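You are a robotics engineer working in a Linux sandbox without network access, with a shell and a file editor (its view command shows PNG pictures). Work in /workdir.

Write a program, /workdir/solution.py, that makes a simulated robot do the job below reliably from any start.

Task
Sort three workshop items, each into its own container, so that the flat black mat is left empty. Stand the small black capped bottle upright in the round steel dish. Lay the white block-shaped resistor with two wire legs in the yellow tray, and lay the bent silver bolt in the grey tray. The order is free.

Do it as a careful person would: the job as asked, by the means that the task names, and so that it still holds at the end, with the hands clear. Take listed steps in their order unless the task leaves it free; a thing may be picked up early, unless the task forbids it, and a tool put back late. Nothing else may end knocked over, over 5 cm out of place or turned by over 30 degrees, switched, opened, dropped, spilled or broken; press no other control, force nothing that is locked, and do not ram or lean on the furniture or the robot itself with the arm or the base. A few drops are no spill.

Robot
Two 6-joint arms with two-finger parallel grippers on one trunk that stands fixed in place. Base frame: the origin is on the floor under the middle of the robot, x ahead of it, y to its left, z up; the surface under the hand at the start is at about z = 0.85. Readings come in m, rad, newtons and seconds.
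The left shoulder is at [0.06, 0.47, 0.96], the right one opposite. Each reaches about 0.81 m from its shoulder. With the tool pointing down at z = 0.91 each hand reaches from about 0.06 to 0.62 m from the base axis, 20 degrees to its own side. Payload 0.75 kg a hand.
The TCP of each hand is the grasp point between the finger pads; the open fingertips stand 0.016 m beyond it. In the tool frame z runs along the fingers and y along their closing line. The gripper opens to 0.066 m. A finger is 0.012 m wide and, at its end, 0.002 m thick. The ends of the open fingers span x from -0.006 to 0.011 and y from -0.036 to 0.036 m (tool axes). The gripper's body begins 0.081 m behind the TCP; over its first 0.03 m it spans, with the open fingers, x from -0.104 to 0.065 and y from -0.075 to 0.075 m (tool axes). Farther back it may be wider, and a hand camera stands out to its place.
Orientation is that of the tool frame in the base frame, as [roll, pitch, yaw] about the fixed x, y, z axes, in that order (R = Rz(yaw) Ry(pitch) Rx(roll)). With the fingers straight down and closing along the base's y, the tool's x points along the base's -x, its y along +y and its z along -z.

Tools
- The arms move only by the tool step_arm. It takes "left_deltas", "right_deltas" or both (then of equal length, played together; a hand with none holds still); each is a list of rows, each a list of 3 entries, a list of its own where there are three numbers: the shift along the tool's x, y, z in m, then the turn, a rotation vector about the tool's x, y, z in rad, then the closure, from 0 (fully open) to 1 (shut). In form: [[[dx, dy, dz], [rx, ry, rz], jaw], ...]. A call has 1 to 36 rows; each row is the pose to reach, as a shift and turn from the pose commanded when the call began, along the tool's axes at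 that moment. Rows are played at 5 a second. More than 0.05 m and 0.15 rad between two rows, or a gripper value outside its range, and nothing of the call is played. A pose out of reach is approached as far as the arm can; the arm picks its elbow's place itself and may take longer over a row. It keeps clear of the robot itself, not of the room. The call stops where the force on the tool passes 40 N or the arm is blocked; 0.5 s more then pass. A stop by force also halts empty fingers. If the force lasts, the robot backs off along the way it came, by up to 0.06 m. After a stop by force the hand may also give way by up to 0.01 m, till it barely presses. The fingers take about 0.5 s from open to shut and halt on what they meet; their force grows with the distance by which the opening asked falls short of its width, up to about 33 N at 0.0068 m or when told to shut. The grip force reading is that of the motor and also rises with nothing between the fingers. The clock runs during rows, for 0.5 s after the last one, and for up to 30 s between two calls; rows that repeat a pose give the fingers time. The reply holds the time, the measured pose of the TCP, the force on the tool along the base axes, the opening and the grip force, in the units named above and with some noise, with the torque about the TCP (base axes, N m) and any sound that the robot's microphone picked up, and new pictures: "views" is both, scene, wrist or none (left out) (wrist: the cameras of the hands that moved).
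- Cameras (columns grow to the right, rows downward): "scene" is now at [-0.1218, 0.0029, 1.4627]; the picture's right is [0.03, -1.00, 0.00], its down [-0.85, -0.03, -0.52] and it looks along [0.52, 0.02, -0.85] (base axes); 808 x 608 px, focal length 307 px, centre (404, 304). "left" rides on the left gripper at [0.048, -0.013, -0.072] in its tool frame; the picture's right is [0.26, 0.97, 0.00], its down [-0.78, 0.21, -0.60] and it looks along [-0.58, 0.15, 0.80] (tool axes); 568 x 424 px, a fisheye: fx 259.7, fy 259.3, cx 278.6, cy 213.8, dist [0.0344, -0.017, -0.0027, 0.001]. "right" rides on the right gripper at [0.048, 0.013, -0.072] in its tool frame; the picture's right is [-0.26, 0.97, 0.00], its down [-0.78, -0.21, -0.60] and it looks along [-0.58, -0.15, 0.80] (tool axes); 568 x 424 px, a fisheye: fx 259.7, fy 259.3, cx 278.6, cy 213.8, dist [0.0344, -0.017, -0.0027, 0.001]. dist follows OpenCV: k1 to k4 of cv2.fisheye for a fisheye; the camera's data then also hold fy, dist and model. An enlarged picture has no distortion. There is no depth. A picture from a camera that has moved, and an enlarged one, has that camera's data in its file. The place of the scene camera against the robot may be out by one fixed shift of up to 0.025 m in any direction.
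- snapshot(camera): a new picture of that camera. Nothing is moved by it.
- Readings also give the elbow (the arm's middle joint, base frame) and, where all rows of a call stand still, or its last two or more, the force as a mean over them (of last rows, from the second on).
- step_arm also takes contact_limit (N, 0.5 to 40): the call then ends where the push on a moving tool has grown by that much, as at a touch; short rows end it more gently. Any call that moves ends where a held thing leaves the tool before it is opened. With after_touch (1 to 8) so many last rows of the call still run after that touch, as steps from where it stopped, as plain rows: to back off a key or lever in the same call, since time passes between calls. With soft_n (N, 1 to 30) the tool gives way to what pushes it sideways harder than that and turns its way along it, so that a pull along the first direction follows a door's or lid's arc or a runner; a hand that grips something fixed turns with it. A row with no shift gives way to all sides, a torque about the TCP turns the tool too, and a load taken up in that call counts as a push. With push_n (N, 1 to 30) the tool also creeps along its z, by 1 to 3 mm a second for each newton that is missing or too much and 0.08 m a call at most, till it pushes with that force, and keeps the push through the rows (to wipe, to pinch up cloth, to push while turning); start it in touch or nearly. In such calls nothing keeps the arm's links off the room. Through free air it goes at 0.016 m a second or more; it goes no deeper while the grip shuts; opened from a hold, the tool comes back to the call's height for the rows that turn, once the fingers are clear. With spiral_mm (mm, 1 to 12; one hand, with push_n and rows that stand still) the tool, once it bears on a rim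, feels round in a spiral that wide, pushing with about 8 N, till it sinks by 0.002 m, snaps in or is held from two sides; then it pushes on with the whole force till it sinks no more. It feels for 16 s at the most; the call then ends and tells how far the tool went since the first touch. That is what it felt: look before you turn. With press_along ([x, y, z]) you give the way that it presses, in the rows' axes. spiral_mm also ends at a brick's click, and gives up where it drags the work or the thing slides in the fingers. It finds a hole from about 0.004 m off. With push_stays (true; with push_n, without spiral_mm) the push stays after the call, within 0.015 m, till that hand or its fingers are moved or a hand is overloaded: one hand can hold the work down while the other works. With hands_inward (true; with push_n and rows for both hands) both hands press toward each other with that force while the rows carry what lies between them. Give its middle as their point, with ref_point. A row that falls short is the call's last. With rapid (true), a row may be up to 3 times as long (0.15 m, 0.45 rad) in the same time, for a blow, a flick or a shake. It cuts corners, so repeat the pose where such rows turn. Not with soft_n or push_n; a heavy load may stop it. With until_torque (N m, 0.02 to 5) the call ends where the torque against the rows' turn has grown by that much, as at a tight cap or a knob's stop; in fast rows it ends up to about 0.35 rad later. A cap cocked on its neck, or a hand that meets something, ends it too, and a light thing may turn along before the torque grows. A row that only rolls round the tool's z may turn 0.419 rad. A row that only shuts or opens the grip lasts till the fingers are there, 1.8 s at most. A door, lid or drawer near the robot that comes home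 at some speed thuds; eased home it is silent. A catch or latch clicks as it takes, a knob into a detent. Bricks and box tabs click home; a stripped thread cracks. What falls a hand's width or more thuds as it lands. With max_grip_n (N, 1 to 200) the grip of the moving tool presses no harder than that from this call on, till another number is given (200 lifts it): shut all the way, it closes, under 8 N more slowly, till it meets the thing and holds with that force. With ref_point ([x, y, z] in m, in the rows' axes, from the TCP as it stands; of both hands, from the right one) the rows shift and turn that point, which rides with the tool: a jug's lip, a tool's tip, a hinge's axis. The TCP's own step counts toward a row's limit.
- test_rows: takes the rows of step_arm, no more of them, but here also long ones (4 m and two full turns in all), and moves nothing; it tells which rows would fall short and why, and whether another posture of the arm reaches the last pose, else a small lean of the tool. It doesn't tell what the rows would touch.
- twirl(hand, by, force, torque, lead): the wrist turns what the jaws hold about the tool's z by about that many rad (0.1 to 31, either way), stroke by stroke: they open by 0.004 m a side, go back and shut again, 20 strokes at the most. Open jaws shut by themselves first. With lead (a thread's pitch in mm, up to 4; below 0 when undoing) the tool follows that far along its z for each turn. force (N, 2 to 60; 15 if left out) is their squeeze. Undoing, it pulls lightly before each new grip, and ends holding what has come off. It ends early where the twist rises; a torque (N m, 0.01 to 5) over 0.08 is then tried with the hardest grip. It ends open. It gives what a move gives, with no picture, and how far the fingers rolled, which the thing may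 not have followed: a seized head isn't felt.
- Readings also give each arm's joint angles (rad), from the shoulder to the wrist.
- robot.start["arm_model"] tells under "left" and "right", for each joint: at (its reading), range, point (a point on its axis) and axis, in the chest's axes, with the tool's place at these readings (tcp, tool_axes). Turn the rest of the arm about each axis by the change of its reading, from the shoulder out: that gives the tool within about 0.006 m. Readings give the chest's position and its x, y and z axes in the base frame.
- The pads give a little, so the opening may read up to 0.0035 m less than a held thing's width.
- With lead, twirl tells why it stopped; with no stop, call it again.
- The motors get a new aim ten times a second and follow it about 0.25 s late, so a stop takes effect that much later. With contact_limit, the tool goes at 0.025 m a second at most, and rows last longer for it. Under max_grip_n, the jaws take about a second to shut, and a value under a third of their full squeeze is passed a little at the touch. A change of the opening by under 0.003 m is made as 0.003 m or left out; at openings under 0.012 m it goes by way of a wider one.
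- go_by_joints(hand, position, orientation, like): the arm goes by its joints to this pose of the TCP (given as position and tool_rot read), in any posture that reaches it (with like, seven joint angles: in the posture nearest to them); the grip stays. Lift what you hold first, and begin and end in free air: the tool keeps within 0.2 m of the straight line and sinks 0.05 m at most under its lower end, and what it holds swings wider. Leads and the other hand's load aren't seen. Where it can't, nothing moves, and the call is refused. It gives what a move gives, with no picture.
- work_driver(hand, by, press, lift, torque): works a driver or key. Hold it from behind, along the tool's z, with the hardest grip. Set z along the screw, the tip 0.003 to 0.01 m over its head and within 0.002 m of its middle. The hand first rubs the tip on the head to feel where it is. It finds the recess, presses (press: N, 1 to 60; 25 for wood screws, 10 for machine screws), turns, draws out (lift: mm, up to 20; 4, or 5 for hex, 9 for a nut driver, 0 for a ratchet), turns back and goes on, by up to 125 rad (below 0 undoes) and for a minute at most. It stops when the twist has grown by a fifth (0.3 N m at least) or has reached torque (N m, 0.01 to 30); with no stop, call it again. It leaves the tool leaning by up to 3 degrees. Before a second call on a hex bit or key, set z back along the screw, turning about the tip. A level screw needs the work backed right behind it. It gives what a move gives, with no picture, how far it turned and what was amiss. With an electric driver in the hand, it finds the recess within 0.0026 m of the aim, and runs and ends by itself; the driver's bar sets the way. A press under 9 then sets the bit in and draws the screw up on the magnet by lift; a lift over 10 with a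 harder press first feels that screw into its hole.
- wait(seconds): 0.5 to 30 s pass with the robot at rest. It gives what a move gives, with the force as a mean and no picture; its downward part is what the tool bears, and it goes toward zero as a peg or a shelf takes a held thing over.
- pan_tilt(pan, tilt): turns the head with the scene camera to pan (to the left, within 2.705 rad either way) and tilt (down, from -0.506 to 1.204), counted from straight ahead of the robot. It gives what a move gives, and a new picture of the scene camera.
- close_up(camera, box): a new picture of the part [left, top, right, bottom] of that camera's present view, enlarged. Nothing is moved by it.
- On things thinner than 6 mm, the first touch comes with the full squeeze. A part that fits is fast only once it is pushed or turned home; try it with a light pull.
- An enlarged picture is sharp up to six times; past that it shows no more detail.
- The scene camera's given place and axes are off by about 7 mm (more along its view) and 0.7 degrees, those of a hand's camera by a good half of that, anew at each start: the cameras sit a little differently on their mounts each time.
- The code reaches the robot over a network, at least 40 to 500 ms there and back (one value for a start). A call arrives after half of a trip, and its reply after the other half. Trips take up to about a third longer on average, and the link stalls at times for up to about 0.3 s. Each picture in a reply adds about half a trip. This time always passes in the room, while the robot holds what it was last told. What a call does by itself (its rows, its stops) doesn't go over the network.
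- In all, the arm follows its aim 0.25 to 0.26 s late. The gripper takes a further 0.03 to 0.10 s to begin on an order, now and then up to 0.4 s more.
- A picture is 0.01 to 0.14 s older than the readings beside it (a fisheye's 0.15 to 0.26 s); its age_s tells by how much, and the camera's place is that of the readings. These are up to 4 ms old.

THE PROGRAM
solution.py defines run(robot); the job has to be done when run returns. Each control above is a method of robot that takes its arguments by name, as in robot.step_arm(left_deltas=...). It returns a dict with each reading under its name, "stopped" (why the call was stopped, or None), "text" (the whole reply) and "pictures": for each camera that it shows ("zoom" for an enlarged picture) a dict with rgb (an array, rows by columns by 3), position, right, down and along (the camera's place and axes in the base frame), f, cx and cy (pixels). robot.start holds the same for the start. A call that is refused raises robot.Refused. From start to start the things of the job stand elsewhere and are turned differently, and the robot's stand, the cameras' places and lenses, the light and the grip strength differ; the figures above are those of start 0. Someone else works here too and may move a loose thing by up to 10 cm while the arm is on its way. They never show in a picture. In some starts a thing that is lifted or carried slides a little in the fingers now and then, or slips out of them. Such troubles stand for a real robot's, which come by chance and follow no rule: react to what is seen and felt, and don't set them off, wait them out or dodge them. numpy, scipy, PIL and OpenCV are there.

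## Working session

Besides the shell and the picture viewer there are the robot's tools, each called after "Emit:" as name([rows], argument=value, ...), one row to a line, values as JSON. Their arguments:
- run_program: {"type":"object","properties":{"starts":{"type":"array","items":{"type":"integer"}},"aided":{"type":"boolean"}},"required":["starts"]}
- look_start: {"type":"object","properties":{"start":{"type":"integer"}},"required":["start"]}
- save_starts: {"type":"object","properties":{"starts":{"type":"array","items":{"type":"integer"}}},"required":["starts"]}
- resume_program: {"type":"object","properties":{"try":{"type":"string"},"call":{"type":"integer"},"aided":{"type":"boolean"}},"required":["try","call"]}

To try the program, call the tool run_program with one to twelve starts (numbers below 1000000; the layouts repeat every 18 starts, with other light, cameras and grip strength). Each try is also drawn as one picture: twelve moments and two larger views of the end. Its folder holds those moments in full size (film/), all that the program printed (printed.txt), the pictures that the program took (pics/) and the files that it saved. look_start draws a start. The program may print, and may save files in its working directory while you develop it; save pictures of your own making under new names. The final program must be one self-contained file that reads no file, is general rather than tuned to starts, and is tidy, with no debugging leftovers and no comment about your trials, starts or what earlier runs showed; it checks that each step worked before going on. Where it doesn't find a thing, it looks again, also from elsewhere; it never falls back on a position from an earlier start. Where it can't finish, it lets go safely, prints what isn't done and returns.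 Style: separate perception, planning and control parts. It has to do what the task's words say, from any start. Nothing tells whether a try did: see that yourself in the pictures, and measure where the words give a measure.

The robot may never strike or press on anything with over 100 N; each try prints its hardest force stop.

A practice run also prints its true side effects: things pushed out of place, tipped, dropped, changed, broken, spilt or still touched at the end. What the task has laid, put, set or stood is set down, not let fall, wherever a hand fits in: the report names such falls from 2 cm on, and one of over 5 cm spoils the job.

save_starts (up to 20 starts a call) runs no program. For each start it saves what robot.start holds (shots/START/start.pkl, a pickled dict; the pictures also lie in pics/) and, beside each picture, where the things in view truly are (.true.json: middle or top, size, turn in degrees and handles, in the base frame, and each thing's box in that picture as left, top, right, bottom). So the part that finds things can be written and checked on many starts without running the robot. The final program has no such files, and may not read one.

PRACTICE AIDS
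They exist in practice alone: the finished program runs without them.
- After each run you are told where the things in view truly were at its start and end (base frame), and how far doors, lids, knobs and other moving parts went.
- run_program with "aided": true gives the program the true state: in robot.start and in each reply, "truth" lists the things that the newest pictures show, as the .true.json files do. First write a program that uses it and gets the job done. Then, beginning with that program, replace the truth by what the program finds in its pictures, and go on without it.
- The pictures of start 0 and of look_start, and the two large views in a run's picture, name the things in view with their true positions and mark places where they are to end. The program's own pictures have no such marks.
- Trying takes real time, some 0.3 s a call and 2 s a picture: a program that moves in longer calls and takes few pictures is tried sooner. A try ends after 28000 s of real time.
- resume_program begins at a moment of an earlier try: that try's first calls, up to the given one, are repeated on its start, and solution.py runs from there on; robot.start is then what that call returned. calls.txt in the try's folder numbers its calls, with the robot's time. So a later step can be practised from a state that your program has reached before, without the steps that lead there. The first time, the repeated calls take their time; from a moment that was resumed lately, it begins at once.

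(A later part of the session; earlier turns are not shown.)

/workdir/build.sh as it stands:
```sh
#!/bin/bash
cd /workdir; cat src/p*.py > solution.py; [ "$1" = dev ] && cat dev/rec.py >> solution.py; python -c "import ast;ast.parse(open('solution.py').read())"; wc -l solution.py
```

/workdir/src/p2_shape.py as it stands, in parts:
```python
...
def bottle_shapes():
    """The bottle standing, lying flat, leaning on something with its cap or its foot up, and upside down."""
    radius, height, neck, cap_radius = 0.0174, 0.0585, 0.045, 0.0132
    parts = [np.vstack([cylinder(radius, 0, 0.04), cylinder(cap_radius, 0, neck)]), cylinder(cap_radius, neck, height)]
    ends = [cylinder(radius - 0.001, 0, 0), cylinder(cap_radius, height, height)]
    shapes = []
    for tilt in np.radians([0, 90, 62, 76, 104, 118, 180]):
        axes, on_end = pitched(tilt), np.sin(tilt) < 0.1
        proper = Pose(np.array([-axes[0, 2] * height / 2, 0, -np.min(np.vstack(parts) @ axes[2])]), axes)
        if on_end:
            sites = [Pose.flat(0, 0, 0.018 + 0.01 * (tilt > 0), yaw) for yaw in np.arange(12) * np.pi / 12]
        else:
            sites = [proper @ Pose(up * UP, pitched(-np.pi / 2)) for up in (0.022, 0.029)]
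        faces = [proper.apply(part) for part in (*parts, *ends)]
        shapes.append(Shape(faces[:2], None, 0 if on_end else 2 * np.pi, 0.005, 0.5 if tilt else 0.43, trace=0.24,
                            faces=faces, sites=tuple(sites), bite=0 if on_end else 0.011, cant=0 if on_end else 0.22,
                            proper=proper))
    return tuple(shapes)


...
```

```bash
cd /workdir; cat src/p8_task.py; cat dev/rec.py
```

```text
# ---------------------------------------------------------------------------------------------------
# Task
# ---------------------------------------------------------------------------------------------------

ATTEMPTS, ATTEMPTS_IN_A_ROW = 8, 3
LEEWAY = 0.018    # how far an item may lie from where it was seen without calling for a new plan
LOOKOUTS = ((0.28, 0.38), (0.45, 0.38), (0.45, 0.23), (0.28, 0.23), (0.28, 0.07), (0.45, 0.07))


class Transfer:
    """Moves one item with one hand, from where it lies to its target."""

    def __init__(self, camera, planner, grasp):
        self.camera, self.arm, self.planner, self.grasp = camera, camera.arm, planner, grasp
        self.scene, self.item, self.seen = planner.scene, grasp.item, grasp.seen
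        self.load = [grasp.hold.inverse().apply(filled(part)) for part in grasp.shape.parts]

    def do(self, target):
        source = self._reach()
        self.scene.forget(self.item)
        try:
            self.arm.set_opening(0.0)
            self._set_down(target.pose @ self.grasp.hold, target.holder)
        except Trouble:
            self._put_back(source)
            raise
        self._check_placed(target)

    def _holds(self):
        return 0.45 * self.item.width < self.arm.opening < self.item.width + 0.005

    def _check_hold(self):
        if self.arm.asked_opening == 0 and not self._holds():
            raise Trouble(f"the {self.item.name} is not in the fingers")

    def _travel(self, goal, points, margin):
        for _ in range(3):
            self._check_hold()
            if self.arm.move(*self.planner.route(self.arm.hand, self.arm.pose, goal, points, margin)):
                return self._check_hold()
        raise Trouble("the arm is held up")

    def _come_down(self, aim, heights):
        """Lowers the tool from height to height over the pose that aim() gives, and lines it up at each."""
        arm = self.arm
        for height in (*heights, None):
            for _ in range(3):
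                goal = aim()
                if length((goal.p - arm.pose.p)[:2]) < 0.0035 and goal.angle(arm.pose) < 0.06:
                    break
                arm.move(goal.raised(arm.pose.p[2] - goal.p[2]), pace=0.008)
            if height and (not arm.move(goal.raised(height), pace=0.008) or arm.pose.p[2] > goal.p[2] + height + 0.012):
                self._check_hold()
                raise Trouble("the hand was stopped on its way down")
        return goal

    def _reach(self):
        """Brings the open fingers around the item; returns the tool's pose there."""
        over = self.seen.shape.height - self.grasp.tool.apply(FINGERTIP)[2]
        self.arm.asked_opening = self.grasp.opening
        self._travel((self.seen.pose @ self.grasp.tool).raised(over + HOVER), gripper_points(self.grasp.opening), HOVER)
        self._recognise()
        goal = self._come_down(self._aim_at_item, (over + 0.006, 0.005))
        self.arm.lower(goal.p[2] + (0.0005 if self.camera.on_map else -0.003))
        return goal

    def _recognise(self):
        """Makes sure from close by that the item lies as the plan has it."""
        view = self.camera.look()
        seen = shows_well(view, self.seen) and self.scene.spot(self.item, view, self.seen.pose.p, 0.045)
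        planned = seen and sharpen(self.scene.unobstructed(view, self.item), self.seen)
        if seen and not seen.agrees_with(planned) and seen.certainty > 1.15 * planned.certainty:
            self.scene.witness(self.item, seen)
            raise Trouble(f"the {self.item.name} lies otherwise than it seemed")

    def _aim_at_item(self):
        view = self.scene.unobstructed(self.camera.look(), self.item)
        if shows_well(view, self.seen):
            seen = follow(view, self.seen)
            if (seen.pose.distance(self.grasp.seen.pose) > LEEWAY if seen
                    else match_near(view, self.seen).score < self.seen.shape.trace):
                self.scene.doubt(self.item)
                raise Trouble(f"the {self.item.name} is no longer where it was")
            self.seen = seen or self.seen
        return self.seen.pose @ self.grasp.tool

    def _check_container(self, container):
        """Makes sure that the container is still under the hand; where no wood is in view, it serves as a landmark."""
        view = self.camera.look().without([self.arm.pose.apply(part) for part in self.load], 6)
        known = self.scene.seen[container]
        if not view.looks_down:
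            return
        if not self.camera.on_map and (seen := follow(view, known)):
            self.arm.is_at(self.arm.pose.shifted(known.pose.p - seen.pose.p))
        elif has_moved(view, known):
            self.scene.forget(container)
            raise Trouble(f"the {container.name} is no longer where it was")

    def _set_down(self, goal, container=None):
        """Carries the item, high enough in case it slides, lowers it by touch and lets go."""
        def aim():
            self._check_hold()
            self.camera.look()
            return goal

        arm, grasp, depth = self.arm, self.grasp, container.depth if container else 0.0
        self._travel(goal.raised(depth + grasp.headroom), np.vstack([gripper_points(self.item.width), *self.load]),
                     grasp.headroom)
        if container:
            self._check_container(container)
        low = grasp.headroom - 0.003
        self._come_down(aim, (depth + 0.006, low) if depth > low else (low,))
        if arm.lower(goal.p[2] + grasp.release_gap):
            arm.move(arm.pose.raised(grasp.release_gap))
        self._check_hold()
        self._let_go()

    def _let_go(self):
        self.arm.set_opening(max(release_opening(self.item), self.arm.opening + 0.005))
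        self.arm.move(self.arm.pose.raised(self.grasp.slack + HOVER), pace=0.008)

    def _put_back(self, source):
        """Returns the item to where it was picked up or, failing that, sets it down where the hand is."""
        try:
            self._check_hold()
            self._set_down(source)
        except Trouble:
            if self._holds():
                self.arm.lower(BENCH_Z + self.grasp.hold.p[2])
            self._let_go()

    def _check_placed(self, target):
        view = self.scene.unobstructed(self.camera.look(), self.item)
        seen = follow(view, Sighting(self.grasp.shape, target.pose, 0.0))
        if seen and seen.pose.distance(target.pose) < 0.012:
            self.scene.witness(self.item, seen)


class Job:
    """Sorts the items one by one, with a fresh look at the bench after each attempt."""

    def __init__(self, robot):
        self.arms = {hand: Arm(robot, hand) for hand in SIDES}
        for arm in self.arms.values():
            arm.park()
        self.head = HeadCamera(robot)
        self.scene = Scene(self.head.look())
        bench = BenchMap(self.scene.view)
        self.cameras = {hand: HandCamera(arm, bench) for hand, arm in self.arms.items()}
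        self.relay_costs = dict.fromkeys(ITEMS, RELAY_COST)

    def unsorted(self):
        return [item for item in ITEMS if not self.scene.is_home(item)]

    def do(self):
        attempts = dict.fromkeys(ITEMS, 0)
        while waiting := [item for item in self.unsorted() if attempts[item] < ATTEMPTS]:
            item = min(waiting, key=lambda item: attempts[item] // ATTEMPTS_IN_A_ROW)
            attempts[item] += 1
            try:
                if missing := [thing for thing in (item.home, item) if not self.scene.seen[thing]]:
                    attempts[item] += 1
                    self._look_around(missing[0])
                else:
                    self._transfer(item)
            except Trouble as trouble:
                print(f"Looking again: {trouble}.")
            self.scene.update(self.head.look())

    @contextmanager
    def _using(self, hand):
        """The hand's camera, ready for use; the arm is parked again afterwards."""
        camera = self.cameras[hand]
        try:
            if not camera.mount:
                camera.calibrate()
            yield camera
        finally:
            camera.arm.park()

    def _transfer(self, item):
        linkages = {hand: arm.linkage for hand, arm in self.arms.items()}
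        planner = Planner(linkages, self.scene, item)
        move = planner.next_move(self.relay_costs[item])
        if not move:
            self.scene.doubt(item)
            raise Trouble(f"the {item.name} is out of reach")
        with self._using(move.grasp.hand) as camera:
            Transfer(camera, planner, move.grasp).do(move.target)
        if not move.target.holder:
            self.relay_costs[item] *= 3

    def _look_around(self, thing):
        """Passes the hand cameras over the bench, to see what is hidden from the head."""
        for hand, side in SIDES.items():
            with self._using(hand) as camera:
                arm = camera.arm
                for x, y in LOOKOUTS:
                    above = Pose(np.array([x + 0.04, y * side, SAFE_Z]), TOOL_DOWN)
                    arm.move(*straight_route(arm.linkage, arm.pose, above))
                    if seen := self.scene.spot(thing, camera.look(), np.array([x, y * side, BENCH_Z]), 0.11):
                        self.scene.witness(thing, seen)
                        return
        raise Trouble(f"the {thing.name} is nowhere to be seen")


def run(robot):
    job = Job(robot)
    job.do()
    for item in job.unsorted():
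        print(f"Not done: the {item.name} is not in the {item.home.name}.")
    if not job.unsorted():
        print("Done: all three items are in their containers.")


# ---- development recorder (not part of the final program) ----
import pickle, traceback, time
np.set_printoptions(suppress=True, precision=1, linewidth=200)
LOG, EV, TXT, TRUTH = [], [], [], {}
def note(*a): TXT.append('[%d %.0fs] ' % (len(LOG) - 1, NOW[0]) + ' '.join(str(x) for x in a))
NOW = [0.0]
class Proxy:
    def __init__(s, robot):
        s._r = robot; s.start = robot.start; s.Refused = robot.Refused; LOG.append(robot.start)
    def __getattr__(s, name):
        def call(**k):
            try: r = getattr(s._r, name)(**k)
            except s.Refused as e:
                note('REFUSED', name, e); raise
            LOG.append(dict(r, call=name, args=k)); NOW[0] = r.get('time_s', NOW[0])
            for t in r.get('truth', []):
                if 'centre' in t and t['name'] in ('flux bottle', 'bent bolt', 'power resistor', 'parts tray', 'scrap tray', 'steel parts dish'):
                    o = TRUTH.get(t['name']); TRUTH['now ' + t['name']] = t
                    if o is None or length(np.subtract(o['centre'], t['centre'])) > 0.0012 or abs(o['yaw'] - t['yaw']) > 1.5 or abs(o['tilt'] - t['tilt']) > 1.5:
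                        note('   truth', t['name'], t['centre'], 'yaw', t['yaw'], 'tilt', t['tilt'], t['foot_top_z']); TRUTH[t['name']] = t
            if r.get('stopped') or 'is now the measured' in r.get('text', ''): note('STOP', r['stopped'], '|', r['text'].split('time_s')[0][:260].replace('\n', ' '))
            if 'sound' in r.get('text', '').lower(): note('SOUND', [l for l in r['text'].split('\n') if 'sound' in l.lower()])
            return r
        return call
def hook(owner, name):
    def deco(f):
        old = owner[name] if isinstance(owner, dict) else getattr(owner, name)
        new = lambda *a, **k: f(old, *a, **k)
        owner.__setitem__(name, new) if isinstance(owner, dict) else setattr(owner, name, new)
    return deco
def P(p): return (np.array(p) * 1e3).round(1)
def T(pose): return (pose.p.copy(), pose.R.copy())
@hook(Arm, 'move')
def _(old, s, *poses, **k):
    ok = old(s, *poses, **k); g = poses[-1]
    note(' move', s.hand[0], 'tip', P(g.apply(FINGERTIP)), 'err', P(s.pose.p - g.p), '%.1fdeg' % np.degrees(s.pose.angle(g)), 'F', np.array(s.reply[s.hand + '_wrist_force']).round(), 'op %.1f' % (s.opening * 1e3), '' if ok else 'CUT')
    return ok
@hook(Arm, 'set_opening')
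def _(old, s, o, **k):
    old(s, o, **k); note(' grip', s.hand[0], o, '-> %.1f' % (s.opening * 1e3), s.reply[s.hand + '_grip_force'], 'tip', P(s.pose.apply(FINGERTIP)))
@hook(BenchMap, 'place')
def _(old, s, v, sp):
    r = old(s, v, sp)
    if r is None: note('PLACE FAILED')
    return r
@hook(HandCamera, 'look')
def _(old, s, *a, **k):
    b = s.arm.pose; v = old(s, *a, **k); a = s.arm
    note(' look', a.hand[0], 'tip', P(a.pose.apply(FINGERTIP)), 'shift', P(a.pose.apply(FINGERTIP) - b.apply(FINGERTIP)), '%.1fdeg' % np.degrees(b.angle(a.pose)), 'bias', P(a.bias.p), np.degrees(turn_vector(a.bias.R)))
    EV.append(('look', len(LOG) - 1, a.hand, T(v.pose), T(a.pose), a.opening)); return v
@hook(Scene, 'spot')
def _(old, s, t, v, c, h):
    r = old(s, t, v, c, h); note('  spot', t.name, r and '%d %.2f %s' % (key(r.shape)[1], r.score, P(r.pose.p - c))); return r
@hook(globals(), 'has_moved')
def _(old, v, k):
    r = old(v, k); note('  MOVED' if r else '  stays', key(k.shape)[0], '%.2f' % match_near(v, k).score); return r
@hook(Arm, 'lower')
def _(old, s, h):
    r = old(s, h); note(' lower', 'touched' if r else '', 'left %.1f' % (1e3 * (s.pose.p[2] - h))); return r
NAMES = {BOTTLE: 'flux bottle', BOLT: 'bent bolt', RESISTOR: 'power resistor'}
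@hook(Transfer, '_check_hold')
def _(old, s):
    t = TRUTH.get('now ' + NAMES[s.item]); a = s.arm
    if t and a.asked_opening == 0:
        if 'off' not in TRUTH: TRUTH['off'] = (s.seen.pose.p - t['centre']) * [1, 1, 0]
        rel = a.pose.inverse() @ Pose.flat(*(t['centre'] + TRUTH['off']), np.radians(t['yaw']))
        if hasattr(s, 'rel'):
            d = a.pose.R @ (rel.p - s.rel.p); ang = np.degrees(rel.angle(s.rel))
            if length(d) > 0.016 or abs(d[2]) > 0.005 or abs(t['tilt'] - s.tilt) > 9 or ang > 8:
                note('SLIDE', s.item.name, 'world', P(d), 'tool', P(rel.p - s.rel.p), 'turn %.0f' % ang, 'tilt', s.tilt, t['tilt'], 'op %.1f' % (1e3 * a.opening)); s.rel, s.tilt = rel, t['tilt']
        else: s.rel, s.tilt = rel, t['tilt']
    old(s)
@hook(HandCamera, 'calibrate')
def _(old, s):
    r = old(s); note(' mount', s.mount and P(s.mount.p)); return r
@hook(globals(), 'follow')
def _(old, v, s):
    r = old(v, s); q = r or sharpen(v, s)
    if v.fisheye is not None or r is None: note('  follow', '' if r else 'LOST', '%.2f' % q.score, 'shift', P(q.pose.p - s.pose.p)[:2], '%.1fdeg' % np.degrees(wrap(q.pose.yaw - s.pose.yaw)))
    EV.append(('follow', len(LOG) - 1, key(s.shape), T(s.pose), T(q.pose), q.score)); return r
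def key(shape):
    for t in (MAT, *CONTAINERS):
        if t.shape is shape: return (t.name, 0)
    for t in ITEMS:
        if shape in t.shapes: return (t.name, t.shapes.index(shape))
@hook(Scene, 'update')
def _(old, s, v):
    old(s, v); EV.append(('scene', len(LOG) - 1, T(v.pose), {k.name: q and (key(q.shape), T(q.pose), q.score) for k, q in s.seen.items()}))
    note('SCENE', '; '.join(k.name.split()[0] + (' -' if q is None else ' %d %.2f %s y%.0f' % (key(q.shape)[1], q.score, P(q.pose.p).round().astype(int), np.degrees(q.pose.yaw))) for k, q in s.seen.items()), 'home', [s.is_home(i) for i in ITEMS])
@hook(Planner, 'next_move')
def _(old, s, rc):
    t0 = time.process_time(); c = old(s, rc)
    if c:
        g, t = c.grasp, c.target; tool = g.seen.pose @ g.tool
        note('PLAN', s.item.name, g.hand, 'cost %.2f %.2f' % (g.cost, c.cost - g.cost), 'lean %.0f roll %.0f' % (np.degrees(np.arccos(min(1, -tool.R[2, 2]))), np.degrees(np.arcsin(tool.R[2, 1]))), t.holder and t.holder.name, P(t.pose.p), 'y%.0f' % np.degrees(t.pose.yaw), 'op', g.opening, 'shapes', key(g.seen.shape)[1], key(g.shape)[1], 'cpu %.1f' % (time.process_time() - t0))
        EV.append(('plan', len(LOG) - 1, key(g.shape), g.hand, T(g.hold), T(t.pose)))
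    return c
_tinit = Trouble.__init__
Trouble.__init__ = lambda s, *a: (note('TROUBLE', *a), _tinit(s, *a))[1]
_run = run
def run(robot):
    try: _run(Proxy(robot))
    except BaseException:
        note(traceback.format_exc()); raise
    finally:
        open('dev.txt', 'w').write('\n'.join(TXT) + '\n')
        for r in LOG:
            r['pictures'] = {c: dict({k: v for k, v in p.items() if k != 'rgb'}, png=cv2.imencode('.png', p['rgb'])[1]) for c, p in r.get('pictures', {}).items()}
        pickle.dump(LOG, open('log.pkl', 'wb')); pickle.dump(EV, open('ev.pkl', 'wb'))
```

```bash
cd /workdir; cp -r src src_v3; sed -i 's/0.005, 0.5 if tilt else 0.43, trace=0.24,/0.005, 0.47 if tilt else 0.43, trace=0.24,/' src/p2_shape.py; grep -n "0.47 if" src/p2_shape.py; ./build.sh dev
```

```text
140:        shapes.append(Shape(faces[:2], None, 0 if on_end else 2 * np.pi, 0.005, 0.47 if tilt else 0.43, trace=0.24,
1743 solution.py
```

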